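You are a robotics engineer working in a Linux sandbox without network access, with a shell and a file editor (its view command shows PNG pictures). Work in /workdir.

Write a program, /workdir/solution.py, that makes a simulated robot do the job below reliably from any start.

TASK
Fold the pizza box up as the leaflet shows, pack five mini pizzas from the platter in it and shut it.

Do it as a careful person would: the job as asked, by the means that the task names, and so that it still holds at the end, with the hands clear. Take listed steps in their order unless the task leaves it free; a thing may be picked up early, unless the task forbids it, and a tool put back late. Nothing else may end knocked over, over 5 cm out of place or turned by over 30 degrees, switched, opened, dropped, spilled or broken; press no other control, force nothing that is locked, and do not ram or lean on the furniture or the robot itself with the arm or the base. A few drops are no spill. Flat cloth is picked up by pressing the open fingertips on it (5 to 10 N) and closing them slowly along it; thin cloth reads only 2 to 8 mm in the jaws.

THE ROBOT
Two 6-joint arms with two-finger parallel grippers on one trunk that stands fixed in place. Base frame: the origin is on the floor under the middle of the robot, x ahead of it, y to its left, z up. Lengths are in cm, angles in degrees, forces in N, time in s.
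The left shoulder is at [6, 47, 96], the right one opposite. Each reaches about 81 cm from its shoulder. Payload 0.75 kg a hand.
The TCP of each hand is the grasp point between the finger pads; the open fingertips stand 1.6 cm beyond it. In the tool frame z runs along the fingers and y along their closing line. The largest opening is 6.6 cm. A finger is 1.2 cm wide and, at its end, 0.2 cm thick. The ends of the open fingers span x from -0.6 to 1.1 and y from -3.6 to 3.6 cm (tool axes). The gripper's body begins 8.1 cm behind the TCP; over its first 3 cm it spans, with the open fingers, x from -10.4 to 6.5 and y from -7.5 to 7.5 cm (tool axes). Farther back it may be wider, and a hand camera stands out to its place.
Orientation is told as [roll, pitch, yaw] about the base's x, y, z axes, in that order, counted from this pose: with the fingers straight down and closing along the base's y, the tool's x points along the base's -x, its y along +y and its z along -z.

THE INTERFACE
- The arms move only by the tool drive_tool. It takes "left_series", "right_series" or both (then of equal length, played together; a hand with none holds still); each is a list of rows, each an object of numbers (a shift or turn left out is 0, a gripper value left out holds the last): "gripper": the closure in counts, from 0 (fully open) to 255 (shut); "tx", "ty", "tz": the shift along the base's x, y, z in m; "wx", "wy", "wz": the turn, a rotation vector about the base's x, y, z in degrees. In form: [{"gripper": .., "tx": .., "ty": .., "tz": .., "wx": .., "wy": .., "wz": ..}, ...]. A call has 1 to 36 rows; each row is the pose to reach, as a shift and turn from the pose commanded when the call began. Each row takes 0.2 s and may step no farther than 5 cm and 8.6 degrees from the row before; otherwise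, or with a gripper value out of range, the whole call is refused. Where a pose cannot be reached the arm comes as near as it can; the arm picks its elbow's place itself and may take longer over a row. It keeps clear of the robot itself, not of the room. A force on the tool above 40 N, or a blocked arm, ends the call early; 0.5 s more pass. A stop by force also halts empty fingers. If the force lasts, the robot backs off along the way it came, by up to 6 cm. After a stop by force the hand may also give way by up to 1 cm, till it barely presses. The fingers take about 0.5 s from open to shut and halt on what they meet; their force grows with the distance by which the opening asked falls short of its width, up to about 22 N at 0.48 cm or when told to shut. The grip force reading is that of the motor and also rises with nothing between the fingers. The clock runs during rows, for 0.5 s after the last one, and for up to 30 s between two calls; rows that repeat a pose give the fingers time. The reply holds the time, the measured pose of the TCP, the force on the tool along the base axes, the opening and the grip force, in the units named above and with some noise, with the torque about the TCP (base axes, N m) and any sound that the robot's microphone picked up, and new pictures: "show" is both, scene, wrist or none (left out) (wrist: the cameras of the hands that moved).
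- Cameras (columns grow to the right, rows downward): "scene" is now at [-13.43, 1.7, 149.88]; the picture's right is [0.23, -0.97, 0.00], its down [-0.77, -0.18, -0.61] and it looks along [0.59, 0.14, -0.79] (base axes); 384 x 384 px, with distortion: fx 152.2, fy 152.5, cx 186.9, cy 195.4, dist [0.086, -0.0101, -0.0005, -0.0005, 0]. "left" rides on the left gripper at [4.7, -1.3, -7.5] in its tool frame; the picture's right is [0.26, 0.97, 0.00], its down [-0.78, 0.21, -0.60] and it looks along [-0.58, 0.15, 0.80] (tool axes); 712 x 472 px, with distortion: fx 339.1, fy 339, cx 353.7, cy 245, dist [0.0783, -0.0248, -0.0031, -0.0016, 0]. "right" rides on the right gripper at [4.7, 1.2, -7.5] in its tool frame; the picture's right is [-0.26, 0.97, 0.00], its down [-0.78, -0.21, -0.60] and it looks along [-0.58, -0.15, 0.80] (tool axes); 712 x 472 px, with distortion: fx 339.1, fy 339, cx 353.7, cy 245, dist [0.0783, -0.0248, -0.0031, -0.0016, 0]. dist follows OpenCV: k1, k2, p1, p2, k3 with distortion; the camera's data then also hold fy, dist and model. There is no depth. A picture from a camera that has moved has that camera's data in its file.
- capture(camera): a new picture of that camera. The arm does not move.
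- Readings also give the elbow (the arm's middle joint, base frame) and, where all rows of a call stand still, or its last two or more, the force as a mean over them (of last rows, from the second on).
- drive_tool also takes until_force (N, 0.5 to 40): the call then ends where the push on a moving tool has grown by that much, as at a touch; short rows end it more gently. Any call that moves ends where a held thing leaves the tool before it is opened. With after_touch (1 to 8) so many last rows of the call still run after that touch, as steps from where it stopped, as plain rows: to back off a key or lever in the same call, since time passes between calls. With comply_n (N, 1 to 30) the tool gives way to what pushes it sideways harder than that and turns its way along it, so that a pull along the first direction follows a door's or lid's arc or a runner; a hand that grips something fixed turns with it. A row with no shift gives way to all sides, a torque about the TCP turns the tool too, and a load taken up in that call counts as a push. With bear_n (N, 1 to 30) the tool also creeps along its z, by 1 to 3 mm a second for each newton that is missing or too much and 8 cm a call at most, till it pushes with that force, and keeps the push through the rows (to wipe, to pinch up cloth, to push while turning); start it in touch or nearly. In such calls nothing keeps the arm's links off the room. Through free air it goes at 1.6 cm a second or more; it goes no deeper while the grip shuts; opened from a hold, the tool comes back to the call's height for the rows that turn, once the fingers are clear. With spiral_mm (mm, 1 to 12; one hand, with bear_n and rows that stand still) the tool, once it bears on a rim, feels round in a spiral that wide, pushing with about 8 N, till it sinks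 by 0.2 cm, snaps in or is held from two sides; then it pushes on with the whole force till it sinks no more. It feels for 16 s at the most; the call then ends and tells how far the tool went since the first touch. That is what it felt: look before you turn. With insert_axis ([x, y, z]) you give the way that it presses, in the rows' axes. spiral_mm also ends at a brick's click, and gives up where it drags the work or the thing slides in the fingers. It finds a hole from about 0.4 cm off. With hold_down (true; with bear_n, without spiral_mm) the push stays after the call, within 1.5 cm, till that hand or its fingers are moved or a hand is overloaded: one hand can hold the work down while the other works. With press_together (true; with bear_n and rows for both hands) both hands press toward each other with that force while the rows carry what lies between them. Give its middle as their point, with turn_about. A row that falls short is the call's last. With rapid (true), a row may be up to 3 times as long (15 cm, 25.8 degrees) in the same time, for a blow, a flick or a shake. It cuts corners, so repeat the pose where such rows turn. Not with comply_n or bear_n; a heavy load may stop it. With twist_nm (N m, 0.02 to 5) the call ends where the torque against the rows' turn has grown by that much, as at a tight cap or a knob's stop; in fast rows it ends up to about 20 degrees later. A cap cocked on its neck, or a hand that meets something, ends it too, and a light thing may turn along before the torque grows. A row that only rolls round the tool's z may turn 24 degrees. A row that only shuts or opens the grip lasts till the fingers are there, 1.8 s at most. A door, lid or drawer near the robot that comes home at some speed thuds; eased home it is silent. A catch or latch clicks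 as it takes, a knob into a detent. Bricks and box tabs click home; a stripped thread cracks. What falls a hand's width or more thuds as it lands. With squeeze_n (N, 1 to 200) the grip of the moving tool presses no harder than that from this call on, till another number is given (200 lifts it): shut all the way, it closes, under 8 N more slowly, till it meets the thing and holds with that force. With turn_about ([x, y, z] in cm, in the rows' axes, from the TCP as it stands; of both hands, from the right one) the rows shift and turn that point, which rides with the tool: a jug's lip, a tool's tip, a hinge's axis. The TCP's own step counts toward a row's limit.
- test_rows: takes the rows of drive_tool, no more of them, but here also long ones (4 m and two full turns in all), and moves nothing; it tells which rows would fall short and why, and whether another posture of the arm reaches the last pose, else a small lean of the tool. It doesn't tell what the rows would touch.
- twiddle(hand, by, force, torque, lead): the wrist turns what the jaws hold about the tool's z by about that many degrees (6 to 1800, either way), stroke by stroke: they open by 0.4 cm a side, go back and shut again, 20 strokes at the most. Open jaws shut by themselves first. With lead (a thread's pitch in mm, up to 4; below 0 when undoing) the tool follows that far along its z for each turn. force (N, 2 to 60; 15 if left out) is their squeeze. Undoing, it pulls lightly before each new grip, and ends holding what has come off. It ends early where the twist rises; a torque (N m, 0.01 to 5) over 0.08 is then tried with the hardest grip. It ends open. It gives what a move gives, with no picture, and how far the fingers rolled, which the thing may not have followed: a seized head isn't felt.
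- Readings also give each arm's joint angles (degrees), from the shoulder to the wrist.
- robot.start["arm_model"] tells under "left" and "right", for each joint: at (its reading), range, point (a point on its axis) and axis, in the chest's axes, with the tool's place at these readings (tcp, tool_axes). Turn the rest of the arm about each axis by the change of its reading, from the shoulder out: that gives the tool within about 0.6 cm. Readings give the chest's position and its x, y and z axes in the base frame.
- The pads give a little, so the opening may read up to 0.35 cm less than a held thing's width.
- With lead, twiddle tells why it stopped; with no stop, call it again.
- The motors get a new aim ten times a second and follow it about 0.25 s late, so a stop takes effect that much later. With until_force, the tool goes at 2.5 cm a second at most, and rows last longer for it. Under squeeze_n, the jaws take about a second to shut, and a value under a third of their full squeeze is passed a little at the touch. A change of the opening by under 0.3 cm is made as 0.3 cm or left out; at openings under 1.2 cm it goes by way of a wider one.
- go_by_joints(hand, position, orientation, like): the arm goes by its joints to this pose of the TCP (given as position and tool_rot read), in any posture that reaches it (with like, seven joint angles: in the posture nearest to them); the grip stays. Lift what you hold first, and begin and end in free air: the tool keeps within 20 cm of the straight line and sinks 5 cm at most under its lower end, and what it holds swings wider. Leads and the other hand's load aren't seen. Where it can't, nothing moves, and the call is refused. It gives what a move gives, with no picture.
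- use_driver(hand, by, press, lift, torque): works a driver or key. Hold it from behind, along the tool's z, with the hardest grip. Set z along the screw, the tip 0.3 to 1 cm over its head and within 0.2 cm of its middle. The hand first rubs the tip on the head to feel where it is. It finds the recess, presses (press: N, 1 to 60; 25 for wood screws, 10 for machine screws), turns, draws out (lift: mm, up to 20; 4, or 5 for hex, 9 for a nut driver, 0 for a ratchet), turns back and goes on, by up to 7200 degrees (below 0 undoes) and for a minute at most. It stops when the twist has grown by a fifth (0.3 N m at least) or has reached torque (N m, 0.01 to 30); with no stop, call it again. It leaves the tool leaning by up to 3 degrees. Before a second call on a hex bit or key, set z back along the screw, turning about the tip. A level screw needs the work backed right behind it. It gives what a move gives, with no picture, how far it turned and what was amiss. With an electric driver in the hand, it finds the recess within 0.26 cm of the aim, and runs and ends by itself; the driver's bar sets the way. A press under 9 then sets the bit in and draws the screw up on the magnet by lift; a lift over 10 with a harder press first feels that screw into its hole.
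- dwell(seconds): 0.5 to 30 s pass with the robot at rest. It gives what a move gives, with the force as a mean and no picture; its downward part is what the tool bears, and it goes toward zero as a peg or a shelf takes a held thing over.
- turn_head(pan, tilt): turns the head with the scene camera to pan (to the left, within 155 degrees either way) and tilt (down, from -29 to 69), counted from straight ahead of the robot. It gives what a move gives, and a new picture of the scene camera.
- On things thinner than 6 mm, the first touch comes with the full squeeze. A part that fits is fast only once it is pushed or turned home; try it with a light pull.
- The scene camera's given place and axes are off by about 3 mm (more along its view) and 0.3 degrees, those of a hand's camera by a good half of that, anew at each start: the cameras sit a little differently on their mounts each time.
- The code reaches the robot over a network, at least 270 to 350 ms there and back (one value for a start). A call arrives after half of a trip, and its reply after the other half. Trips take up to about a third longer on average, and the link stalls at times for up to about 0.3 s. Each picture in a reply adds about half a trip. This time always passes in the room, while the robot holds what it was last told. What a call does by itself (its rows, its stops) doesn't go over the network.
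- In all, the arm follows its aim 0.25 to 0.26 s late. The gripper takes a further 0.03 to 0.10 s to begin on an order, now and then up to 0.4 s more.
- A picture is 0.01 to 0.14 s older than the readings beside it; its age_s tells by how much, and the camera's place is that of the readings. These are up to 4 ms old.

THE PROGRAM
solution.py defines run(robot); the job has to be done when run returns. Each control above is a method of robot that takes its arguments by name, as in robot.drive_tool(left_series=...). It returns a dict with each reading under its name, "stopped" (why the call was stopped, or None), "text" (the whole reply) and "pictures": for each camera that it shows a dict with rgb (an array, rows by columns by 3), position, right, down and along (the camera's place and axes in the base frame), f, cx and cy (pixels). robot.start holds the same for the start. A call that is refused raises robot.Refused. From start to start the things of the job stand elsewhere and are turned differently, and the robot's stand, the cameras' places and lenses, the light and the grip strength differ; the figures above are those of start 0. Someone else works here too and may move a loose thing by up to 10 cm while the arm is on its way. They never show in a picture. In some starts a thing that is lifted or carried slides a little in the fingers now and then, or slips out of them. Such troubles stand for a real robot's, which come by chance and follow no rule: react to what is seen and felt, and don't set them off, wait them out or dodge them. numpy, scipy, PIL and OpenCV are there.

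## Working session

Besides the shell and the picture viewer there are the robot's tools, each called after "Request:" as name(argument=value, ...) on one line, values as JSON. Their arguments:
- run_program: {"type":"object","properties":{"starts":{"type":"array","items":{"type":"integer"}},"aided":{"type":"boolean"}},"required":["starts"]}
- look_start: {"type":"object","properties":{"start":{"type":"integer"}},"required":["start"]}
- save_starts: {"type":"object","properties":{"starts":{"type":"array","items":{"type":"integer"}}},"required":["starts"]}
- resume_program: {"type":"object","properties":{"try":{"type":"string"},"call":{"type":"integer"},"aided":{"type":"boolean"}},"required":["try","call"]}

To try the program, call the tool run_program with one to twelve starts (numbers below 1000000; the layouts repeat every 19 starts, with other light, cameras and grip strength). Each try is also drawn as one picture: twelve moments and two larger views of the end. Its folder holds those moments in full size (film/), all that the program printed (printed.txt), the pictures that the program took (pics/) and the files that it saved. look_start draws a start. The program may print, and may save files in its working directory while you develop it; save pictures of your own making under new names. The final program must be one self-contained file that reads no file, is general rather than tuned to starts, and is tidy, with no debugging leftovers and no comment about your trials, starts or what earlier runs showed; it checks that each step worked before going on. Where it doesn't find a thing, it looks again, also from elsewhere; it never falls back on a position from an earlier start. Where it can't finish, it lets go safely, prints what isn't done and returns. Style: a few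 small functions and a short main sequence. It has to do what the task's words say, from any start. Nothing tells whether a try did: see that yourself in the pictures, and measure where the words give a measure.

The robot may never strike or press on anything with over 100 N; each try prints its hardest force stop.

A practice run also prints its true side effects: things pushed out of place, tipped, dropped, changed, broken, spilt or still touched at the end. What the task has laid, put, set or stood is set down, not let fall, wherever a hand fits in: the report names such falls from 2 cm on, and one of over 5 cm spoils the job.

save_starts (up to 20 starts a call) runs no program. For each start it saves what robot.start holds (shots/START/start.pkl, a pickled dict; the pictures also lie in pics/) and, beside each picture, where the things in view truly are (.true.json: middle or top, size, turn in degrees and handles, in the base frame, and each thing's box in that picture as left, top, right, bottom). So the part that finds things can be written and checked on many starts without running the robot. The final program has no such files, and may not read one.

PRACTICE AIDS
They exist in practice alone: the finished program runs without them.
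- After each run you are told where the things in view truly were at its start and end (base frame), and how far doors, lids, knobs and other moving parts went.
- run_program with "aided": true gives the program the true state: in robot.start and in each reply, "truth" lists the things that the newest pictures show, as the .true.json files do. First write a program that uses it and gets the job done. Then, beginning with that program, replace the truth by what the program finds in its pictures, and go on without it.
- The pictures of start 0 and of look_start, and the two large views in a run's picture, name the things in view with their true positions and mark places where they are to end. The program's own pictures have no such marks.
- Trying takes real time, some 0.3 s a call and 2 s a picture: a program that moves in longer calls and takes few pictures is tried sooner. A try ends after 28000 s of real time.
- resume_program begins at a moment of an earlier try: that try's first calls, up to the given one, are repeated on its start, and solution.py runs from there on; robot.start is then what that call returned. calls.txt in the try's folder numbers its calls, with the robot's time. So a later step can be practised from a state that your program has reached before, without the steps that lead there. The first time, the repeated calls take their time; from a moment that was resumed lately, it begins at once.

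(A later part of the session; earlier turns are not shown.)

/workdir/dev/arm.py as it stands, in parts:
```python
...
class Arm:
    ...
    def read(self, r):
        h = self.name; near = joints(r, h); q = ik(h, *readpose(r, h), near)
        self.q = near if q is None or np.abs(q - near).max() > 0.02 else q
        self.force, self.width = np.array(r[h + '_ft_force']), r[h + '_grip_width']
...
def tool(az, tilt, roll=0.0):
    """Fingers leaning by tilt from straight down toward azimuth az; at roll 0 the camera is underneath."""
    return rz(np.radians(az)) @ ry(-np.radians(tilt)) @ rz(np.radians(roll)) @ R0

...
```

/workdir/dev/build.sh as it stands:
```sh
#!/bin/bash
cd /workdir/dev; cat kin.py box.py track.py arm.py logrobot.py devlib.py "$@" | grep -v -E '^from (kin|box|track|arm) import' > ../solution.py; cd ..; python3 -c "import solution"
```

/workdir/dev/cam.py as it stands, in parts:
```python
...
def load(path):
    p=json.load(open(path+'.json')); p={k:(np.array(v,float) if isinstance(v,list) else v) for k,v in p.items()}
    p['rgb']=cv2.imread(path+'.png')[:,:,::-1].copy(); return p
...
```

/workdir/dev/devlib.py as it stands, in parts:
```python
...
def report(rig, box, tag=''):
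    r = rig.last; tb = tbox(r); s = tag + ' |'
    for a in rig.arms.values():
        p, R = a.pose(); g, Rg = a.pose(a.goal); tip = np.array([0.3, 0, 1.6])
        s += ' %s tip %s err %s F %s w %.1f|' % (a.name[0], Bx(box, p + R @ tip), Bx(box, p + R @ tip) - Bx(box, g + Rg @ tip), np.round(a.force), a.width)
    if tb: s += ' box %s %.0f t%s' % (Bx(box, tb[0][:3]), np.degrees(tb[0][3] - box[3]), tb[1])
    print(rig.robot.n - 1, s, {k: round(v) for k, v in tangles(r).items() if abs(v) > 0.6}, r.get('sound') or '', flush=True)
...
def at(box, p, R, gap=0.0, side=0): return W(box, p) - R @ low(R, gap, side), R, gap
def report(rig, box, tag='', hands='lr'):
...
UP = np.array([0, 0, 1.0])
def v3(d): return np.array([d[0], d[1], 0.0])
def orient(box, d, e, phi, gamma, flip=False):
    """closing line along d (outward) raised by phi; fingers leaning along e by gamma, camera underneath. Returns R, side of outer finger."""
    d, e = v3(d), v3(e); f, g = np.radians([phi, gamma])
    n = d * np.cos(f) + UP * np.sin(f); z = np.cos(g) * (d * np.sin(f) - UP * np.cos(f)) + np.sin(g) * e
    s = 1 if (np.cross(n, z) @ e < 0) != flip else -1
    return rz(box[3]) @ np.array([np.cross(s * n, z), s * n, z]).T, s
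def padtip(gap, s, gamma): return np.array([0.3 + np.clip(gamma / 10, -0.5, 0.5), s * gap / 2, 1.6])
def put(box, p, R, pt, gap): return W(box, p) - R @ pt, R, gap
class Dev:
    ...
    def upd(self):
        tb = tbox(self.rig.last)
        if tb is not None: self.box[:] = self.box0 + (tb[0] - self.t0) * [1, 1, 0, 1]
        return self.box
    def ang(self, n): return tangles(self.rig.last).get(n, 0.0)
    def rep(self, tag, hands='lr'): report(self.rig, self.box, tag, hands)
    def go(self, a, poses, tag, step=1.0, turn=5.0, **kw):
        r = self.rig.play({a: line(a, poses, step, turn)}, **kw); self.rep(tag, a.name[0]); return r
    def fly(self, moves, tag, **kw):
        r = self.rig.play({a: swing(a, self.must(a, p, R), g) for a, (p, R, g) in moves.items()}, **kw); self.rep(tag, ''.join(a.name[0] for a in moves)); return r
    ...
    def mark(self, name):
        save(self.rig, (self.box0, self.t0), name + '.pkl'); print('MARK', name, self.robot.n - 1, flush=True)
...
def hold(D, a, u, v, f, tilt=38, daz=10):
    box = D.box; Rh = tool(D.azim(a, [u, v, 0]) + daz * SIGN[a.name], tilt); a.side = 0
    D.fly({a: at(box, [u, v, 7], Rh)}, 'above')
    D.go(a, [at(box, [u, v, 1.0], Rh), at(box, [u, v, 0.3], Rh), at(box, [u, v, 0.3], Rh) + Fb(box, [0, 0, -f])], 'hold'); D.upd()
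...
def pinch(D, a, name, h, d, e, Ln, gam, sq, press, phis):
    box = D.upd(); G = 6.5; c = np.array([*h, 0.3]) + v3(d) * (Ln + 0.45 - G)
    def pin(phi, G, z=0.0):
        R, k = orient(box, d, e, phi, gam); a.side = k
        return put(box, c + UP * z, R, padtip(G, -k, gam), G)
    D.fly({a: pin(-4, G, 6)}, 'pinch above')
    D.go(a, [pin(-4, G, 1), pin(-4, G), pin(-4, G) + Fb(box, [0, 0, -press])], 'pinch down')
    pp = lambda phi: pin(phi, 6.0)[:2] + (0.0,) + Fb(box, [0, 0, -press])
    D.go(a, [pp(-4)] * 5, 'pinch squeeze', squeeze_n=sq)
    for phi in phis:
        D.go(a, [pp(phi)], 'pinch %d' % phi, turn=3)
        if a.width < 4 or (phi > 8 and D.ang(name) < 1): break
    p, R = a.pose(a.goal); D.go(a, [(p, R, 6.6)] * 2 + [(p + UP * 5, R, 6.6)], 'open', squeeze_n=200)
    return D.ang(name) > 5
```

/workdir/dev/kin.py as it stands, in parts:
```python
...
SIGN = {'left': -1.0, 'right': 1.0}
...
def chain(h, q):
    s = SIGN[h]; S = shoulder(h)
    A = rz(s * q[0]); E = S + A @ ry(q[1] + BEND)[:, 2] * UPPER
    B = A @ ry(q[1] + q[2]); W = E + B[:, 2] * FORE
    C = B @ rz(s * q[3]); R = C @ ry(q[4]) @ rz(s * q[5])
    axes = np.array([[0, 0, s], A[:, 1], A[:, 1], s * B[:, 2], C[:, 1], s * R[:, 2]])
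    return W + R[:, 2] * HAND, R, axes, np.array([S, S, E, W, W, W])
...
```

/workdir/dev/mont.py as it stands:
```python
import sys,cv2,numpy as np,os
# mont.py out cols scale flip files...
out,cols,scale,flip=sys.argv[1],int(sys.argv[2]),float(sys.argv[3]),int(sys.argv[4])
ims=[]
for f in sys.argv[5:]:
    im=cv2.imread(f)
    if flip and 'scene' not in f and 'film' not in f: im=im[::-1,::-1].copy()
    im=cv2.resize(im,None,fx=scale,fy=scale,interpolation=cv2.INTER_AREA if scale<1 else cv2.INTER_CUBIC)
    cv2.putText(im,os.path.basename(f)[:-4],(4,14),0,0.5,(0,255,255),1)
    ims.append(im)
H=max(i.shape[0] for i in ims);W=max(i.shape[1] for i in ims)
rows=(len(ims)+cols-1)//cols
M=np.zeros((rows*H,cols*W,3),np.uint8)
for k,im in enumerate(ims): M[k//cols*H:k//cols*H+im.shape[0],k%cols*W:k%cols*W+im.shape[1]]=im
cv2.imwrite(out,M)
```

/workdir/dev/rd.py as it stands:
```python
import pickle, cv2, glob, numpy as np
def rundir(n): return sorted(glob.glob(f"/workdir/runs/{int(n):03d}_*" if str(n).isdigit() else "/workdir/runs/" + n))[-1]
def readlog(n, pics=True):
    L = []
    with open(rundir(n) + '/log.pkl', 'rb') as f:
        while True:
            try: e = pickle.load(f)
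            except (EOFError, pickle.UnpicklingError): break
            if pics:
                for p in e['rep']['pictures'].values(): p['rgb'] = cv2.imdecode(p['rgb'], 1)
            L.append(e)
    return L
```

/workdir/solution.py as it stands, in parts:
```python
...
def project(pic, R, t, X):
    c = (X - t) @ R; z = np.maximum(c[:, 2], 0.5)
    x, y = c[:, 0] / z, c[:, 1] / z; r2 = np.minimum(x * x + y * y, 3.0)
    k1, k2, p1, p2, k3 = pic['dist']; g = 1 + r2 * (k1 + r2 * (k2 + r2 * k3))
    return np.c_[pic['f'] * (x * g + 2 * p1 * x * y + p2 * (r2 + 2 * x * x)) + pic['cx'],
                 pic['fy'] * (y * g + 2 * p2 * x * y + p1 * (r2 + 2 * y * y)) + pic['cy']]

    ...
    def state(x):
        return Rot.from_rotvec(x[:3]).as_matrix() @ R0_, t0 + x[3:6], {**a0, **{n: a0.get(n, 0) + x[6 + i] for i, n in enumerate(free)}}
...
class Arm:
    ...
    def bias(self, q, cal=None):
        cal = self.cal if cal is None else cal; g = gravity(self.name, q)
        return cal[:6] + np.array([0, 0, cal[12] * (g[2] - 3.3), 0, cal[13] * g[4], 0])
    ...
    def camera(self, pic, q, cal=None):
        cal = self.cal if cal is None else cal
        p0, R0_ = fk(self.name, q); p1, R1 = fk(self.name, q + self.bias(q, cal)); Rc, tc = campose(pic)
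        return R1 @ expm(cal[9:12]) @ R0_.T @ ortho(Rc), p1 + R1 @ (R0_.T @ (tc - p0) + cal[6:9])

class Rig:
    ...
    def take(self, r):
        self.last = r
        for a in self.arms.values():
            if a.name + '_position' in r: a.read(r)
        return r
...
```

Request:
resume_program(try="010_start12", call=17, aided=true)

```text
start 12: the program ran to its end; ended at 125 s after 31 calls; force stops 0; side effects: none; picture: runs/015_start12/film.png
truly, at the start (base frame, cm): pizza box middle [40.1, 6.6, 74.1], turned -1.0 degrees; mini pizza middle [35.9, -25.5, 76.0], turned -84.0 degrees; pizza box inside top [40.1, 6.8, 74.3], turned -1.0 degrees; mini pizza middle [43.7, -29.0, 76.0], turned 136.0 degrees; mini pizza middle [28.6, -31.5, 76.0], turned -14.0 degrees; mini pizza middle [44.2, -38.4, 76.0], turned 66.0 degrees; mini pizza middle [36.4, -35.0, 76.0], turned -154.0 degrees; pizza box left front ear middle [27.9, -5.9, 74.1], turned to -0.0 degrees (shut 90.0, open 0.0); pizza box left side middle [28.1, 6.8, 74.1], turned to 0.0 degrees (shut 90.0, open 0.0); pizza box front wall middle [39.9, -6.0, 74.1], turned to -0.0 degrees (shut 90.0, open 0.0); pizza box wall top middle [39.9, -8.7, 74.1], turned to -0.0 degrees (shut 90.0, open 0.0); pizza box inner wall middle [39.9, -11.4, 74.1], turned to 0.0 degrees (shut 90.0, open 0.0); pizza box left back ear middle [28.3, 19.3, 74.1], turned to 0.0 degrees (shut 90.0, open 0.0); pizza box right front ear middle [52.0, -6.3, 74.1], turned to -0.0 degrees (shut 90.0, open 0.0); pizza box back wall middle [40.3, 19.2, 74.1], turned to -0.0 degrees (shut 90.0, open 0.0); pizza box right side middle [52.2, 6.4, 74.1], turned to 0.0 degrees (shut 90.0, open 0.0)
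truly, at the end (base frame, cm): pizza box middle [39.2, 6.2, 74.2], turned 0.0 degrees; mini pizza middle [35.9, -25.5, 76.0], turned -84.0 degrees; pizza box inside top [39.2, 6.4, 74.3], turned 0.0 degrees; mini pizza middle [43.7, -29.0, 76.0], turned 136.0 degrees; mini pizza middle [28.6, -31.5, 76.0], turned -14.0 degrees; mini pizza middle [44.2, -38.4, 76.0], turned 66.0 degrees; mini pizza middle [36.4, -35.0, 76.0], turned -154.0 degrees; pizza box wall top middle [39.2, -9.1, 74.2], turned to 0.0 degrees (shut 90.0, open 0.0); pizza box front wall middle [39.2, -6.3, 74.2], turned to 0.0 degrees (shut 90.0, open 0.0); pizza box inner wall middle [39.2, -11.8, 74.2], turned to -0.0 degrees (shut 90.0, open 0.0); pizza box left front ear middle [27.2, -6.5, 74.7], turned to -0.0 degrees (shut 90.0, open 0.0); pizza box right front ear middle [51.3, -6.5, 74.2], turned to 0.2 degrees (shut 90.0, open 0.0); pizza box left side middle [27.2, 6.2, 74.7], turned to 13.0 degrees (shut 90.0, open 0.0); pizza box right side middle [51.2, 6.3, 74.2], turned to -0.0 degrees (shut 90.0, open 0.0); pizza box back wall middle [39.1, 18.8, 74.2], turned to -0.0 degrees (shut 90.0, open 0.0); platter middle [38.1, -31.1, 74.6], turned 66.0 degrees
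truly, parts that move: pizza box left front ear turns from 90 (shut) to 0 (open) degrees: -0 at the start, -0 to -0 on the way, -0 at the end; pizza box left side turns from 90 (shut) to 0 (open) degrees: 0 at the start, 0 to 35.3 on the way, 13 at the end; pizza box front wall turns from 90 (shut) to 0 (open) degrees: -0 at the start, -0 to 0.1 on the way, 0 at the end; pizza box wall top turns from 90 (shut) to 0 (open) degrees: -0 at the start, -0 to -0 on the way, 0 at the end; pizza box inner wall turns from 90 (shut) to 0 (open) degrees: 0 at the start, 0 to 0 on the way, -0 at the end; pizza box left back ear turns from 90 (shut) to 0 (open) degrees: 0 at the start, 0 to 0 on the way, 0 at the end; pizza box right front ear turns from 90 (shut) to 0 (open) degrees: -0 at the start, -0 to 0.3 on the way, 0.2 at the end; pizza box back wall turns from 90 (shut) to 0 (open) degrees: -0 at the start, -0 to -0 on the way, -0 at the end
8  -0.05 -0.06] F[-8  9 19] w4.7| box [-0.3 -0.6  0.1] -1 t0 side-:5.4
6 pinch 6 | l [-14.63   2.95   0.79] e[-0.77 -0.05 -0.09] F[-7  8 16] w4.7| box [-0.3 -0.6  0.1] -1 t0 side-:9.7
7 pinch 10 | l [-14.42   2.95   1.07] e[-0.77 -0.05 -0.16] F[-8  8 17] w4.7| box [-0.2 -0.6  0.1] -1 t0 side-:13.4
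8 pinch 16 | l [-14.31   2.91   1.57] e[-0.78 -0.09 -0.2 ] F[-8  7 15] w4.7| box [-0.2 -0.6  0.1] -1 t0 side-:19.5
9 pinch 24 | l [-14.05   2.91   2.16] e[-0.81 -0.09 -0.3 ] F[-8  6 13] w4.6| box [-0.2 -0.6  0.1] -1 t0 side-:27.2
10 pinch 32 | l [-13.72   2.89   2.75] e[-0.86 -0.11 -0.34] F[-6  4 12] w4.5| box [-0.2 -0.6  0.1] -1 t0 side-:35.3
11 open | l [-13.69   2.92   8.67] e[ 0.05 -0.08  0.04] F[ 0  0 -4] w6.6| box [ 0.8 -0.7  0.2] 0 t0 side-:13.0
12 pinch above | l [15.12  5.4   5.95] e[0.07 0.4  0.12] F[-9  5  2] w6.6| box [-0.1 -0.5  0.2] -1 t0 
13 pinch down | l [14.91  5.41 -0.03] e[-0.07  0.41  0.13] F[-8  6 21] w6.4| box [-0.1 -0.5  0.2] -1 t0 side-:13.0
14 pinch squeeze | l [14.01  5.61  0.01] e[0.29 0.61 0.08] F[ 3 -1  2] w4.4| box [-0.6 -0.5  0.1] -1 t0 side-:13.0
15 pinch -1 | l [13.83  5.65  0.19] e[ 0.31  0.65 -0.02] F[10 -5  5] w4.0| box [-0.8 -0.4  0.1] -1 t0 side+:2.3 side-:13.0
16 open | l [14.98  5.03  5.29] e[0.18 0.03 0.1 ] F[ 0 -1 -4] w6.5| box [-1.5 -0.4  0.2] 0 t0 
17 pinch above | l [15.08  4.91  5.91] e[ 0.05 -0.09  0.07] F[ 9 -6 -4] w6.5| box [-0.1 -0.5  0.2] -1 t0 
18 pinch down | l [15.07  5.13 -0.05] e[0.09 0.13 0.11] F[-3  2 25] w6.4| box [-0.1 -0.5  0.2] -1 t0 side-:13.0
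19 pinch squeeze | l [13.91  5.52  0.07] e[0.43 0.52 0.13] F[ 9 -5  9] w3.9| box [-0.6 -0.4  0.1] 0 t0 fear+:0.3 side+:0.4 side-:13.0
20 pinch -1 | l [12.85  5.74  0.28] e[0.59 0.74 0.05] F[ 7 -3  8] w1.5| box [-1.3 -0.3  0.2] 0 t0 fear+:0.2
21 open | l [14.74  4.82  5.24] e[-0.08 -0.18  0.05] F[ 0  0 -4] w6.6| box [-0.5 -0.6  0.2] -2 t0 bear+:0.2 fear+:0.2 side-:13.0
22 look | l [ 0.14 14.8  22.25] e[-0.04  0.08 -0.13] F[ 5 -2 -1] w6.6| box [-0.5 -0.6  0.2] -2 t0 bear+:0.2 side-:13.0
24 pose | r [ -4.1  -14.57   8.52] e[-0.02 -0.11 -0.  ] F[-5 -5  1] w6.6| box [-0.5 -0.6  0.2] -2 t0 fear+:0.2 side-:13.0
26 pose | r [ -4.28 -14.7    8.5 ] e[ 0.11  0.04 -0.02] F[-5 -5  0] w6.6| box [-0.5 -0.6  0.2] -2 t0 fear+:0.2 side-:13.0
28 pose | r [ -3.9  -14.88   8.53] e[0.2  0.17 0.01] F[-1 -2  1] w0.0| box [-0.5 -0.6  0.2] -2 t0 fear+:0.2 side-:13.0
30 pose | r [ -4.18 -14.87   8.52] e[ 0.12  0.08 -0.  ] F[-2 -3  0] w0.0| box [-0.5 -0.6  0.2] -2 t0 fear+:0.2 side-:13.0
```

```bash
cd /workdir; cat runs/015_start12/printed.txt | head -12; ls runs/015_start12/pics | grep png
```

```text
1 pinch above | l [-15.08   3.03   6.01] e[-0.03  0.03  0.17] F[-2  4  1] w6.6| box [-0.1 -0.5  0.1] -1 t0 
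2 pinch down | l [-15.12   3.01  -0.07] e[-0.08  0.01  0.09] F[ 1 -1 21] w6.5| box [-0.1 -0.5  0.1] -1 t0 
3 pinch squeeze | l [-15.08   3.03  -0.06] e[-0.98  0.03  0.04] F[-9  7 22] w5.2| box [-0.2 -0.5  0.1] -1 t0 
4 pinch -1 | l [-14.71   2.96   0.19] e[-0.82 -0.04 -0.02] F[-8  8 18] w4.7| box [-0.3 -0.6  0.1] -1 t0 side-:2.5
5 pinch 2 | l [-14.69   2.95   0.43] e[-0.8  -0.05 -0.06] F[-8  9 19] w4.7| box [-0.3 -0.6  0.1] -1 t0 side-:5.4
6 pinch 6 | l [-14.63   2.95   0.79] e[-0.77 -0.05 -0.09] F[-7  8 16] w4.7| box [-0.3 -0.6  0.1] -1 t0 side-:9.7
7 pinch 10 | l [-14.42   2.95   1.07] e[-0.77 -0.05 -0.16] F[-8  8 17] w4.7| box [-0.2 -0.6  0.1] -1 t0 side-:13.4
8 pinch 16 | l [-14.31   2.91   1.57] e[-0.78 -0.09 -0.2 ] F[-8  7 15] w4.7| box [-0.2 -0.6  0.1] -1 t0 side-:19.5
9 pinch 24 | l [-14.05   2.91   2.16] e[-0.81 -0.09 -0.3 ] F[-8  6 13] w4.6| box [-0.2 -0.6  0.1] -1 t0 side-:27.2
10 pinch 32 | l [-13.72   2.89   2.75] e[-0.86 -0.11 -0.34] F[-6  4 12] w4.5| box [-0.2 -0.6  0.1] -1 t0 side-:35.3
11 open | l [-13.69   2.92   8.67] e[ 0.05 -0.08  0.04] F[ 0  0 -4] w6.6| box [ 0.8 -0.7  0.2] 0 t0 side-:13.0
12 pinch above | l [15.12  5.4   5.95] e[0.07 0.4  0.12] F[-9  5  2] w6.6| box [-0.1 -0.5  0.2] -1 t0 
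027_scene.png
057_left.png
060_left.png
062_left.png
065_left.png
067_left.png
```

```bash
cd /workdir; python3 dev/mont.py tmp/a.png 2 1.0 1 runs/015_start12/pics/060_left.png runs/015_start12/pics/062_left.png runs/015_start12/pics/065_left.png runs/015_start12/pics/067_left.png
```

```text
(no output)
```

View /workdir/tmp/a.png

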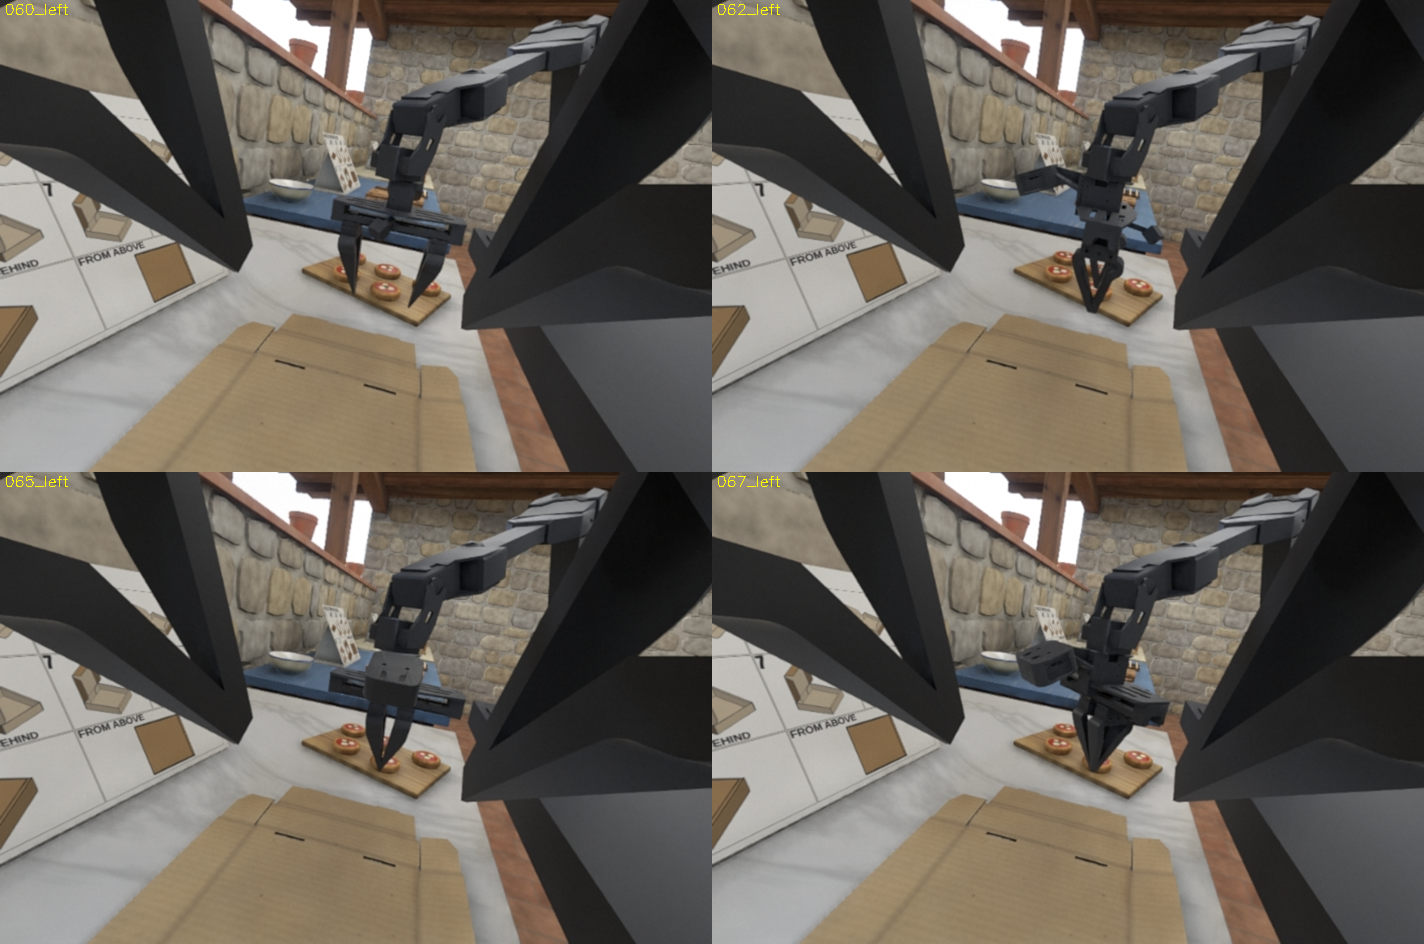

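```bash
cd /workdir/dev; cat > body.py <<'E'
from kin import *
def hand_balls(h, gap):
    """The hand as balls (x, y, z, radius) in its tool frame."""
    s = SIGN[h]
    B = [(0.3, k * (gap / 2 + y), z, r) for k in (-1, 1) for y, z, r in ((0.15, 1.1, 0.55), (0.4, 0, 0.8), (0.7, -1.6, 1.15), (1.0, -3.6, 1.7), (1.0, -6.3, 2.0))]
    B += [(0, y, -9.5, 2.4) for y in (-5.8, -3, 0, 3, 5.8)] + [(0, 0, z, 2.9) for z in (-12.5, -16, -20)]
    B += [(-8.0, 0, -11.3, 3.0), (-4.5, 0, -12.3, 1.6), (5.2, 1.2 * s, -8.3, 1.5), (3, 1.0 * s, -9.5, 1.3)]
    return np.array(B)
def arm_balls(h, q, gap):
    p, R, _, pt = chain(h, q); B = hand_balls(h, gap)
    fore = pt[3] + (pt[2] - pt[3]) * np.linspace(0.1, 1, 8)[:, None]
    return np.vstack([np.c_[p + B[:, :3] @ R.T, B[:, 3]], np.c_[fore, np.full(8, 3.0)]])
def apart(A, B):
    return (np.linalg.norm(A[:, None, :3] - B[None, :, :3], axis=2) - A[:, None, 3] - B[None, :, 3]).min()
E
cat > an7.py <<'E'
import sys; sys.path.insert(0,'/workdir')
from solution import *
from body import *
from rd import readlog
Lg=readlog('015_start12')
(box,t0),st=pickle.load(open('/workdir/runs/010_start12/state.pkl','rb'))
class Rb: start=Lg[0]['rep']
rig=Rig(Rb)
for h,a in rig.arms.items(): vars(a).update(st[h])
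ims=[]
for e in Lg[23:]:
    r=e['rep']; rig.take(r)
    for h,pic in r['pictures'].items():
        a=rig.arms['left']; b=rig.arms['right']; Rc,tc=a.camera(pic,a.q)
        B=arm_balls('right',b.q+b.bias(b.q),b.width); uv=project(pic,Rc,tc,B[:,:3]); z=((B[:,:3]-tc)@Rc)[:,2]
        im=cv2.resize(pic['rgb'][::-1,::-1,::-1],None,fx=3,fy=3,interpolation=cv2.INTER_CUBIC); im=(255*(im/255.)**0.6).astype(np.uint8)
        for (u,v),zz,rr in zip(uv,z,B[:,3]): cv2.circle(im,(int((711-u)*3+1),int((471-v)*3+1)),int(rr*339/zz*3),(0,255,0),1)
        ims.append(im[200:1000,880:1480])
cv2.imwrite('/workdir/tmp/a.png',np.hstack(ims[-4:-1]))
E
python3 an7.py
```

```text
(no output)
```

View /workdir/tmp/a.png

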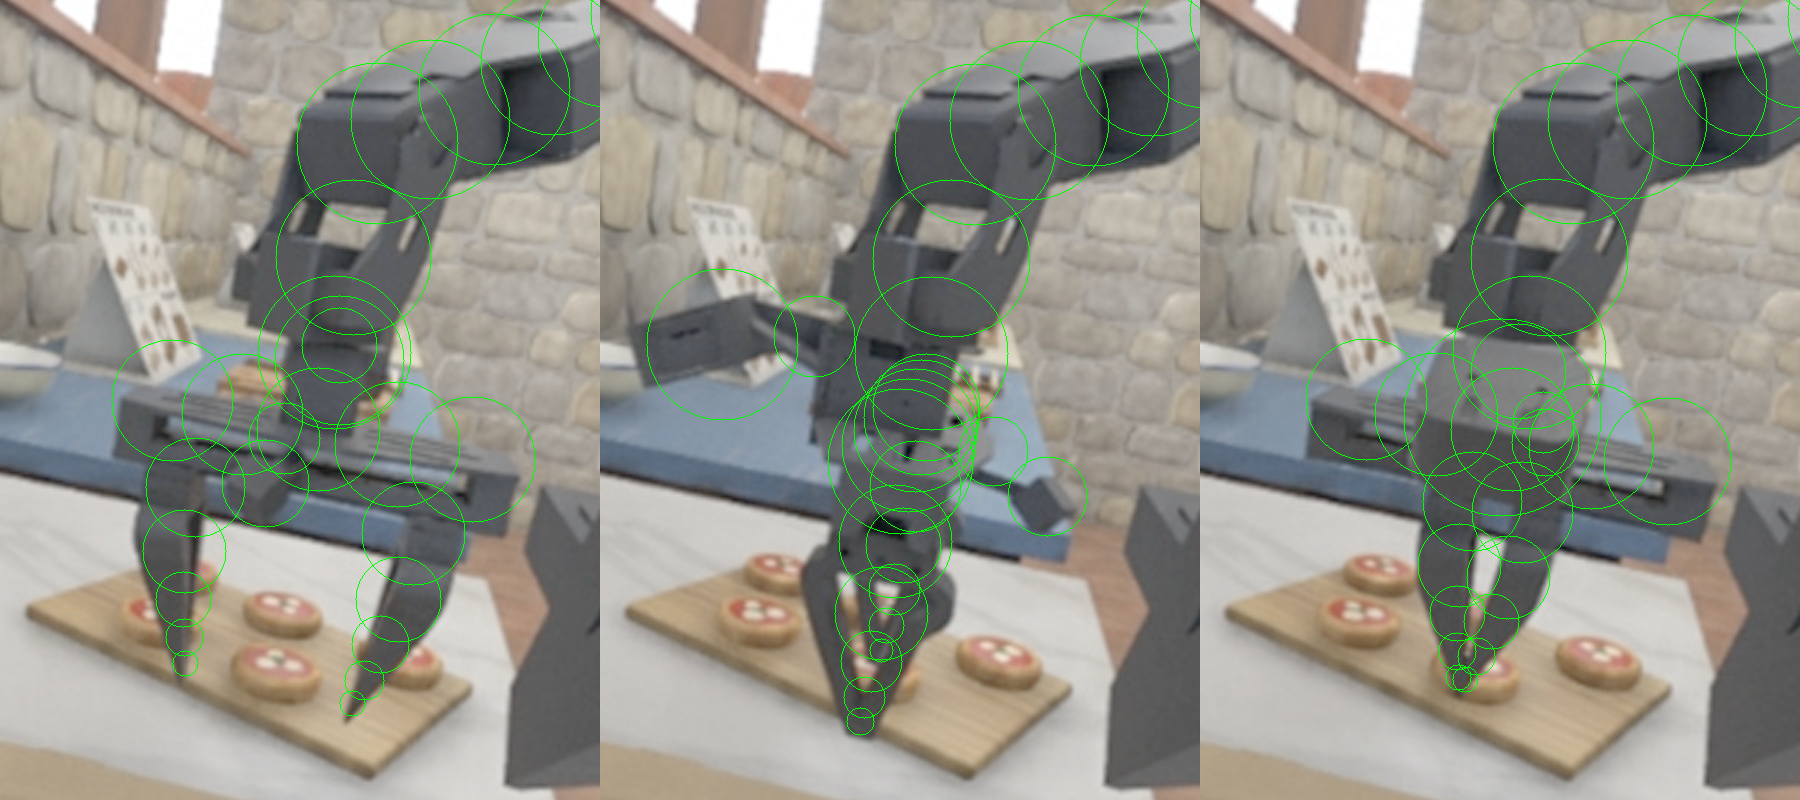

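```bash
cd /workdir/dev; sed -i 's/(1.0, -3.6, 1.7), (1.0, -6.3, 2.0))/(0.9, -3.6, 1.7), (0.7, -6.0, 2.3))/; s/(0, 0, z, 2.9) for z in (-12.5, -16, -20)/(0, 0, z, 3.3) for z in (-12.5, -16, -20)/' body.py
sed -i 's/cat kin.py box.py track.py arm.py/cat kin.py body.py box.py track.py arm.py/' build.sh
python3 - <<'E'
s=open('devlib.py').read()
s=s.replace("pin(-4,","pin(-2.5,").replace("pp(-4)","pp(-2.5)").replace("a.width < 4 or","a.width < 3 or").replace("[pp(-2.5)] * 5","[pp(-2.5)] * 3")
s=s.replace("""    def rep(self, tag, hands='lr'): report(self.rig, self.box, tag, hands)""",
"""    def rep(self, tag, hands='lr'):
        d = apart(*[arm_balls(a.name, a.q + a.bias(a.q), a.width) for a in (self.L, self.R)])
        report(self.rig, self.box, tag + (' CLOSE %.1f' % d if d < 2 else ''), hands)""")
s+='''
def sweep(D, a, name, h, d, e, Ln, gamma, top, beta=5, dwell=0, back=True):
    box = D.upd(); h, d3 = np.array([*h, 0.15]), v3(d)
    R, k = orient(box, d, e, -beta, gamma); a.side = k; G = 6.6; pt = padtip(G, k, gamma)
    P = lambda p, g=G: put(box, p, R, pt, g)
    def arc(th):
        t = np.radians(th); o = d3 * np.sin(t) - UP * np.cos(t); r = d3 * np.cos(t) + UP * np.sin(t)
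        return h + r * (Ln - 0.1) + o * 0.15 - UP * min(1.2, Ln * np.sin(t) - 0.15) if th < 85 else h + r * (Ln - 1.2) + o * 0.15
    th0 = D.ang(name); a0 = arc(min(th0, 80)) + d3 * 0.8; hi = a0 * [1, 1, 0] + UP * 8
    D.fly({a: P(hi)}, 'above')
    path = [P(a0)] + [P(arc(th)) for th in np.linspace(th0, top, int((top - th0) / 12) + 2)]
    D.go(a, path + path[-1:] * 2, 'push %d' % top)
    if dwell: D.rig.take(D.robot.dwell(seconds=dwell)); D.rep('dwell', '')
    if back: D.go(a, [P(arc(th) + (d3 * np.sin(np.radians(th)) - UP * np.cos(np.radians(th))) * 0.3) for th in np.linspace(top, 50, int((top - 50) / 15) + 2)[1:]] + [P(h + d3 * 4.5 + UP * 8)], 'back')
'''
open('devlib.py','w').write(s)
E
cat > exp10.py <<'E'
def run(robot):
    D = Dev(robot, 1500, '/workdir/runs/010_start12/state.pkl'); L, Rr, box = D.L, D.R, D.box
    pinch(D, L, 'side-', (-9.65, 4), (-1, 0), (0, -1), 4.8, 10, 7, 15, (2, 10, 40))
    pinch(D, L, 'side+', (9.65, 5), (1, 0), (0, -1), 4.8, 20, 7, 15, (2, 10, 40))
    D.fly({L: at(box, [0, 12, 12], tool(-90, 20))}, 'away'); D.mark('pinched')
    hold(D, Rr, 0, -7, 15)
    for top in (100, 130, 150, 178): sweep(D, L, 'side-', (-9.65, 5), (-1, 0), (0, -1), 4.8, 20, top)
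    sweep(D, L, 'side+', (9.65, 5), (1, 0), (0, -1), 4.8, 20, 130, dwell=10)
    sweep(D, L, 'side+', (9.65, 5), (1, 0), (0, -1), 4.8, 20, 130)
    sweep(D, L, 'side+', (9.65, 5), (1, 0), (0, -1), 4.8, 20, 185, dwell=3)
    D.rig.take(D.robot.dwell(seconds=10)); D.rep('dwell', '')
    D.fly({L: at(box, [0, 20, 16], tool(-90, 25), 6.6)}, 'away', show='both'); D.mark('sides')
E
./build.sh exp10.py
```

```text
(no output)
```

Request:
resume_program(try="010_start12", call=17, aided=true)

```text
start 12: the program ran to its end; ended at 203 s after 40 calls; force stops 0; side effects: pizza box is still touched; picture: runs/016_start12/film.png
truly, at the start (base frame, cm): pizza box middle [40.1, 6.6, 74.1], turned -1.0 degrees; mini pizza middle [35.9, -25.5, 76.0], turned -84.0 degrees; pizza box inside top [40.1, 6.8, 74.3], turned -1.0 degrees; mini pizza middle [43.7, -29.0, 76.0], turned 136.0 degrees; mini pizza middle [28.6, -31.5, 76.0], turned -14.0 degrees; mini pizza middle [44.2, -38.4, 76.0], turned 66.0 degrees; mini pizza middle [36.4, -35.0, 76.0], turned -154.0 degrees; pizza box left front ear middle [27.9, -5.9, 74.1], turned to -0.0 degrees (shut 90.0, open 0.0); pizza box left side middle [28.1, 6.8, 74.1], turned to 0.0 degrees (shut 90.0, open 0.0); pizza box front wall middle [39.9, -6.0, 74.1], turned to -0.0 degrees (shut 90.0, open 0.0); pizza box wall top middle [39.9, -8.7, 74.1], turned to -0.0 degrees (shut 90.0, open 0.0); pizza box inner wall middle [39.9, -11.4, 74.1], turned to 0.0 degrees (shut 90.0, open 0.0); pizza box left back ear middle [28.3, 19.3, 74.1], turned to 0.0 degrees (shut 90.0, open 0.0); pizza box right front ear middle [52.0, -6.3, 74.1], turned to -0.0 degrees (shut 90.0, open 0.0); pizza box back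 wall middle [40.3, 19.2, 74.1], turned to -0.0 degrees (shut 90.0, open 0.0); pizza box right side middle [52.2, 6.4, 74.1], turned to 0.0 degrees (shut 90.0, open 0.0)
truly, at the end (base frame, cm): pizza box middle [40.6, 6.4, 74.1], turned -1.0 degrees; mini pizza middle [35.9, -25.5, 76.0], turned -84.0 degrees; pizza box inside top [40.6, 6.5, 74.3], turned -1.0 degrees; mini pizza middle [43.7, -29.0, 76.0], turned 136.0 degrees; mini pizza middle [28.6, -31.5, 76.0], turned -14.0 degrees; mini pizza middle [44.2, -38.4, 76.0], turned 66.0 degrees; mini pizza middle [36.4, -35.0, 76.0], turned -154.0 degrees; pizza box front wall middle [40.5, -6.2, 74.2], turned to 0.0 degrees (shut 90.0, open 0.0); pizza box wall top middle [40.4, -8.9, 74.2], turned to -0.0 degrees (shut 90.0, open 0.0); pizza box inner wall middle [40.4, -11.6, 74.2], turned to -0.0 degrees (shut 90.0, open 0.0); pizza box left front ear middle [28.4, -6.3, 74.2], turned to 0.0 degrees (shut 90.0, open 0.0); pizza box left side middle [28.5, 6.5, 74.2], turned to 1.3 degrees (shut 90.0, open 0.0); pizza box right front ear middle [52.5, -6.5, 74.2], turned to 0.0 degrees (shut 90.0, open 0.0); pizza box right side middle [52.7, 6.3, 74.2], turned to 1.0 degrees (shut 90.0, open 0.0); pizza box lid middle [40.8, 31.0, 74.1], turned to -0.0 degrees (shut 90.0, open 0.0); pizza box back wall middle [40.7, 18.9, 74.1], turned to 0.0 degrees (shut 90.0, open 0.0)
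truly, parts that move: pizza box left front ear turns from 90 (shut) to 0 (open) degrees: -0 at the start, -0 to -0 on the way, 0 at the end; pizza box left side turns from 90 (shut) to 0 (open) degrees: 0 at the start, 0 to 5.2 on the way, 1.3 at the end; pizza box front wall turns from 90 (shut) to 0 (open) degrees: -0 at the start, -0 to 0.1 on the way, 0 at the end; pizza box wall top turns from 90 (shut) to 0 (open) degrees: -0 at the start, -0 to -0 on the way, -0 at the end; pizza box inner wall turns from 90 (shut) to 0 (open) degrees: 0 at the start, 0 to 0 on the way, -0 at the end; pizza box left back ear turns from 90 (shut) to 0 (open) degrees: 0 at the start, 0 to 0 on the way, 0 at the end; pizza box right front ear turns from 90 (shut) to 0 (open) degrees: -0 at the start, -0 to -0 on the way, 0 at the end; pizza box back wall turns from 90 (shut) to 0 (open) degrees: -0 at the start, -0 to -0 on the way, 0 at the end
-0.1 -0.5  0.1] -1 t0 side-:1.4
18 back | l [-14.32   5.21   7.96] e[-0.05  0.21 -0.18] F[ 0  0 -4] w6.6| box [-0.1 -0.5  0.1] -1 t0 side-:1.4
19 above | l [-15.25   5.     7.86] e[ 0.02  0.   -0.13] F[ 4 -5 -3] w6.6| box [-0.1 -0.5  0.1] -1 t0 side-:1.4
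20 push 130 | l [-7.6   5.03  2.86] e[-0.03  0.03 -0.13] F[-5  3  1] w6.6| box [-0.1 -0.5  0.1] -1 t0 side-:1.2
21 back | l [-14.45   5.11   7.95] e[-0.19  0.11 -0.19] F[ 1 -1 -5] w6.6| box [-0.1 -0.5  0.1] -1 t0 side-:1.2
22 above | l [-15.3    4.98   8.02] e[-0.03 -0.02  0.03] F[ 4 -5 -2] w6.6| box [-0.1 -0.5  0.1] -1 t0 side-:1.2
23 push 150 | l [-6.82  5.02  2.01] e[-0.1   0.02 -0.06] F[-4  3  2] w6.6| box [-0.1 -0.5  0.1] -1 t0 side-:1.2
24 back | l [-14.27   5.16   8.01] e[ 0.    0.16 -0.13] F[ 1 -2 -4] w6.6| box [-0.1 -0.5  0.1] -1 t0 side-:1.2
25 above | l [-15.16   5.1    8.03] e[0.12 0.1  0.04] F[ 5 -6 -3] w6.6| box [-0.1 -0.5  0.1] -1 t0 side-:1.2
26 push 178 | l [-6.24  5.    0.41] e[-0.07  0.   -0.01] F[-4  3  3] w6.6| box [-0.1 -0.5  0.1] -1 t0 side-:1.3
27 back | l [-14.27   5.26   7.97] e[ 0.    0.26 -0.17] F[ 1  0 -5] w6.6| box [-0.1 -0.5  0.1] -1 t0 side-:1.3
28 above | l [15.4   5.38  7.93] e[ 0.13  0.38 -0.06] F[-9  5  1] w6.6| box [-0.1 -0.5  0.1] -1 t0 side-:1.3
29 push 130 | l [7.68 5.08 3.04] e[0.1  0.08 0.05] F[ 9 -5 -3] w6.6| box [-0.1 -0.5  0.1] -1 t0 side+:1.0 side-:1.3
30 dwell | box [-0.1 -0.5  0.1] -1 t0 side+:1.0 side-:1.3
31 back | l [14.33  4.9   8.23] e[ 0.06 -0.1   0.09] F[ 1 -1 -5] w6.6| box [-0.1 -0.5  0.1] -1 t0 side+:1.0 side-:1.3
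32 above | l [15.34  5.07  8.  ] e[0.07 0.07 0.01] F[-10   7   0] w6.6| box [-0.1 -0.5  0.1] -1 t0 side+:1.0 side-:1.3
33 push 130 | l [7.68 5.05 3.03] e[0.11 0.05 0.03] F[ 8 -5 -4] w6.6| box [-0.1 -0.5  0.1] -1 t0 side+:0.8 side-:1.3
34 back | l [14.29  4.99  8.19] e[ 0.02 -0.01  0.05] F[ 0 -1 -5] w6.6| box [-0.1 -0.5  0.1] -1 t0 side+:0.8 side-:1.3
35 above | l [15.25  4.96  7.97] e[-0.02 -0.04 -0.02] F[-9  5  0] w6.6| box [-0.1 -0.5  0.1] -1 t0 side+:0.8 side-:1.3
36 push 185 | l [6.23 5.07 0.26] e[0.08 0.07 0.28] F[-2  2  8] w6.5| box [-0.1 -0.5  0.1] -1 t0 side+:1.0 side-:1.3
37 dwell | box [-0.1 -0.5  0.1] -1 t0 side+:1.0 side-:1.3
38 back | l [14.19  4.93  8.2 ] e[-0.08 -0.07  0.06] F[ 2 -1 -4] w6.6| box [-0.1 -0.5  0.1] -1 t0 side+:1.0 side-:1.3
39 dwell | box [-0.1 -0.5  0.1] -1 t0 side+:1.0 side-:1.3
40 away | l [ 3.51 20.02 15.99] e[ 0.08 -0.   -0.01] F[ 7 -1 -1] w6.6| box [-0.1 -0.5  0.1] -1 t0 side+:1.0 side-:1.3
MARK sides 40
```

```bash
cd /workdir; cat runs/016_start12/printed.txt | head -22
```

```text
1 pinch above | l [-15.06   4.07   6.08] e[-0.    0.07  0.08] F[-2  3  1] w6.6| box [-0.1 -0.5  0.1] -1 t0 
2 pinch down | l [-15.19   4.    -0.02] e[-0.15 -0.   -0.03] F[ 1 -1 18] w6.5| box [-0.1 -0.5  0.1] -1 t0 
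3 pinch squeeze | l [-14.54   4.04   0.01] e[-0.08  0.04 -0.02] F[-2  3 13] w5.9| box [-0.1 -0.5  0.1] -1 t0 
4 pinch 2 | l [-14.54   4.03   0.49] e[-0.07  0.03 -0.02] F[-3  3 13] w5.9| box [-0.1 -0.5  0.1] -1 t0 side-:5.2
5 pinch 10 | l [-13.13   4.14   1.  ] e[ 0.37  0.14 -0.2 ] F[0 2 9] w4.4| box [-0.3 -0.4  0.1] -1 t0 
6 open | l [-14.49   3.99   6.33] e[ 0.1  -0.01 -0.06] F[ 0  0 -5] w6.6| box [ 0.1 -0.7  0.2] -1 t0 
7 pinch above | l [15.17  5.27  6.09] e[0.11 0.27 0.08] F[-9  5  1] w6.6| box [-0.1 -0.5  0.2] -1 t0 
8 pinch down | l [15.12  5.28 -0.03] e[ 0.07  0.28 -0.04] F[ 4 -1 18] w6.5| box [-0.1 -0.5  0.1] -1 t0 
9 pinch squeeze | l [14.53  5.29  0.02] e[ 0.06  0.29 -0.02] F[ 9 -5  5] w5.9| box [ 0.  -0.5  0.1] -1 t0 side+:0.2
10 pinch 2 | l [14.45  5.36  0.49] e[ 0.01  0.36 -0.02] F[ 9 -6  4] w5.8| box [-0.1 -0.5  0.1] -1 t0 side+:5.3
11 pinch 10 | l [13.33  5.31  1.1 ] e[-0.37  0.31 -0.14] F[3 0 7] w4.8| box [ 0.  -0.5  0.1] -1 t0 
12 open | l [14.51  4.93  6.47] e[-0.09 -0.07  0.08] F[ 1 -1 -4] w6.6| box [ 0.2 -0.6  0.2] -1 t0 
13 away | l [ 0.04 12.01 11.99] e[-0.08  0.01 -0.01] F[ 6 -5 -3] w0.0| box [ 0.2 -0.6  0.2] -1 t0 
MARK pinched 13
14 above | r [-0.12 -7.01  7.14] e[-0.12 -0.01  0.14] F[-5 -4  2] w0.0| box [ 0.2 -0.6  0.2] -1 t0 
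15 hold | r [-0.04 -6.87  0.53] e[-0.04  0.13  0.23] F[ 0  0 14] w0.0| box [ 0.2 -0.5  0.1] -1 t0 
16 above | l [-15.13   4.98   7.89] e[ 0.14 -0.02 -0.1 ] F[ 5 -5 -4] w6.6| box [-0.1 -0.5  0.1] -1 t0 
17 push 100 | l [-9.5   5.12  3.71] e[-0.21  0.12 -0.  ] F[-4  3  1] w6.6| box [-0.1 -0.5  0.1] -1 t0 side-:1.4
18 back | l [-14.32   5.21   7.96] e[-0.05  0.21 -0.18] F[ 0  0 -4] w6.6| box [-0.1 -0.5  0.1] -1 t0 side-:1.4
19 above | l [-15.25   5.     7.86] e[ 0.02  0.   -0.13] F[ 4 -5 -3] w6.6| box [-0.1 -0.5  0.1] -1 t0 side-:1.4
20 push 130 | l [-7.6   5.03  2.86] e[-0.03  0.03 -0.13] F[-5  3  1] w6.6| box [-0.1 -0.5  0.1] -1 t0 side-:1.2
21 back | l [-14.45   5.11   7.95] e[-0.19  0.11 -0.19] F[ 1 -1 -5] w6.6| box [-0.1 -0.5  0.1] -1 t0 side-:1.2
```

```bash
cd /workdir/dev; python3 - <<'E'
from rd import readlog
for n,k in (('015_start12',21),('016_start12',13)):
    for e in readlog(n,False)[1:k]:
        r=e['rep']; print(n[:3],e['n'],r['clock'],len(e['kw'].get('left_series',[])),r['left_grip_width'],r['left_finger_force'],r['left_torque'],[l for l in r['text'].split('\n') if ':' not in l or 'note' in l or 'grip' in l and 'width' not in l])
E
```

```text
015 1 66.1 11 6.59 0.1 [0.08, 0.11, 0.03] []
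015 2 68.6 8 6.55 0.0 [0.29, 0.81, -0.06] []
015 3 70.4 5 5.19 6.4 [-0.04, 0.46, -0.06] []
015 4 71.5 1 4.72 8.2 [0.06, -0.53, -0.12] []
015 5 72.5 1 4.72 8.7 [0.06, -0.53, -0.02] []
015 6 74.3 2 4.72 8.9 [0.03, -0.58, -0.09] []
015 7 75.5 2 4.68 8.6 [0.01, -0.61, -0.06] []
015 8 76.7 2 4.68 8.4 [0.01, -0.57, -0.01] []
015 9 78.4 3 4.6 8.5 [-0.07, -0.48, 0.0] []
015 10 80.5 3 4.52 9.2 [0.08, -0.18, 0.02] []
015 11 83.0 8 6.59 0.0 [-0.12, -0.09, 0.05] []
015 12 85.6 9 6.59 0.1 [0.05, 0.12, -0.08] []
015 13 88.1 8 6.44 0.0 [0.05, -0.58, 0.24] []
015 14 90.2 5 4.41 3.0 [-0.06, 0.06, 0.01] []
015 15 91.4 1 3.98 8.7 [0.03, 0.39, -0.05] []
015 16 93.8 8 6.55 0.0 [-0.12, -0.06, 0.01] []
015 17 94.9 1 6.55 0.0 [0.0, -0.18, 0.05] []
015 18 97.6 9 6.44 0.1 [0.22, -0.73, 0.15] []
015 19 99.5 5 3.94 12.4 [0.09, 0.28, -0.13] []
015 20 100.8 1 1.48 2.9 [0.0, -0.14, 0.04] []
016 1 65.9 10 6.59 0.1 [0.11, 0.03, -0.08] []
016 2 68.4 8 6.55 0.1 [0.17, -0.5, 0.05] []
016 3 69.8 3 5.89 6.6 [0.15, -0.18, 0.06] []
016 4 71.1 2 5.89 6.4 [-0.02, -0.61, 0.1] []
016 5 73.2 3 4.37 0.2 [0.02, -0.4, -0.08] []
016 6 75.7 8 6.59 0.1 [-0.13, -0.04, 0.05] []
016 7 78.3 9 6.59 0.0 [-0.01, -0.13, 0.04] []
016 8 80.8 8 6.55 0.1 [0.21, -0.22, 0.04] []
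016 9 82.3 3 5.89 5.7 [0.12, 0.3, -0.16] []
016 10 83.7 2 5.85 6.5 [0.05, 0.41, -0.05] []
016 11 85.9 3 4.76 0.3 [0.05, 0.26, 0.0] []
016 12 88.3 8 6.59 0.1 [-0.11, -0.09, 0.08] []
```

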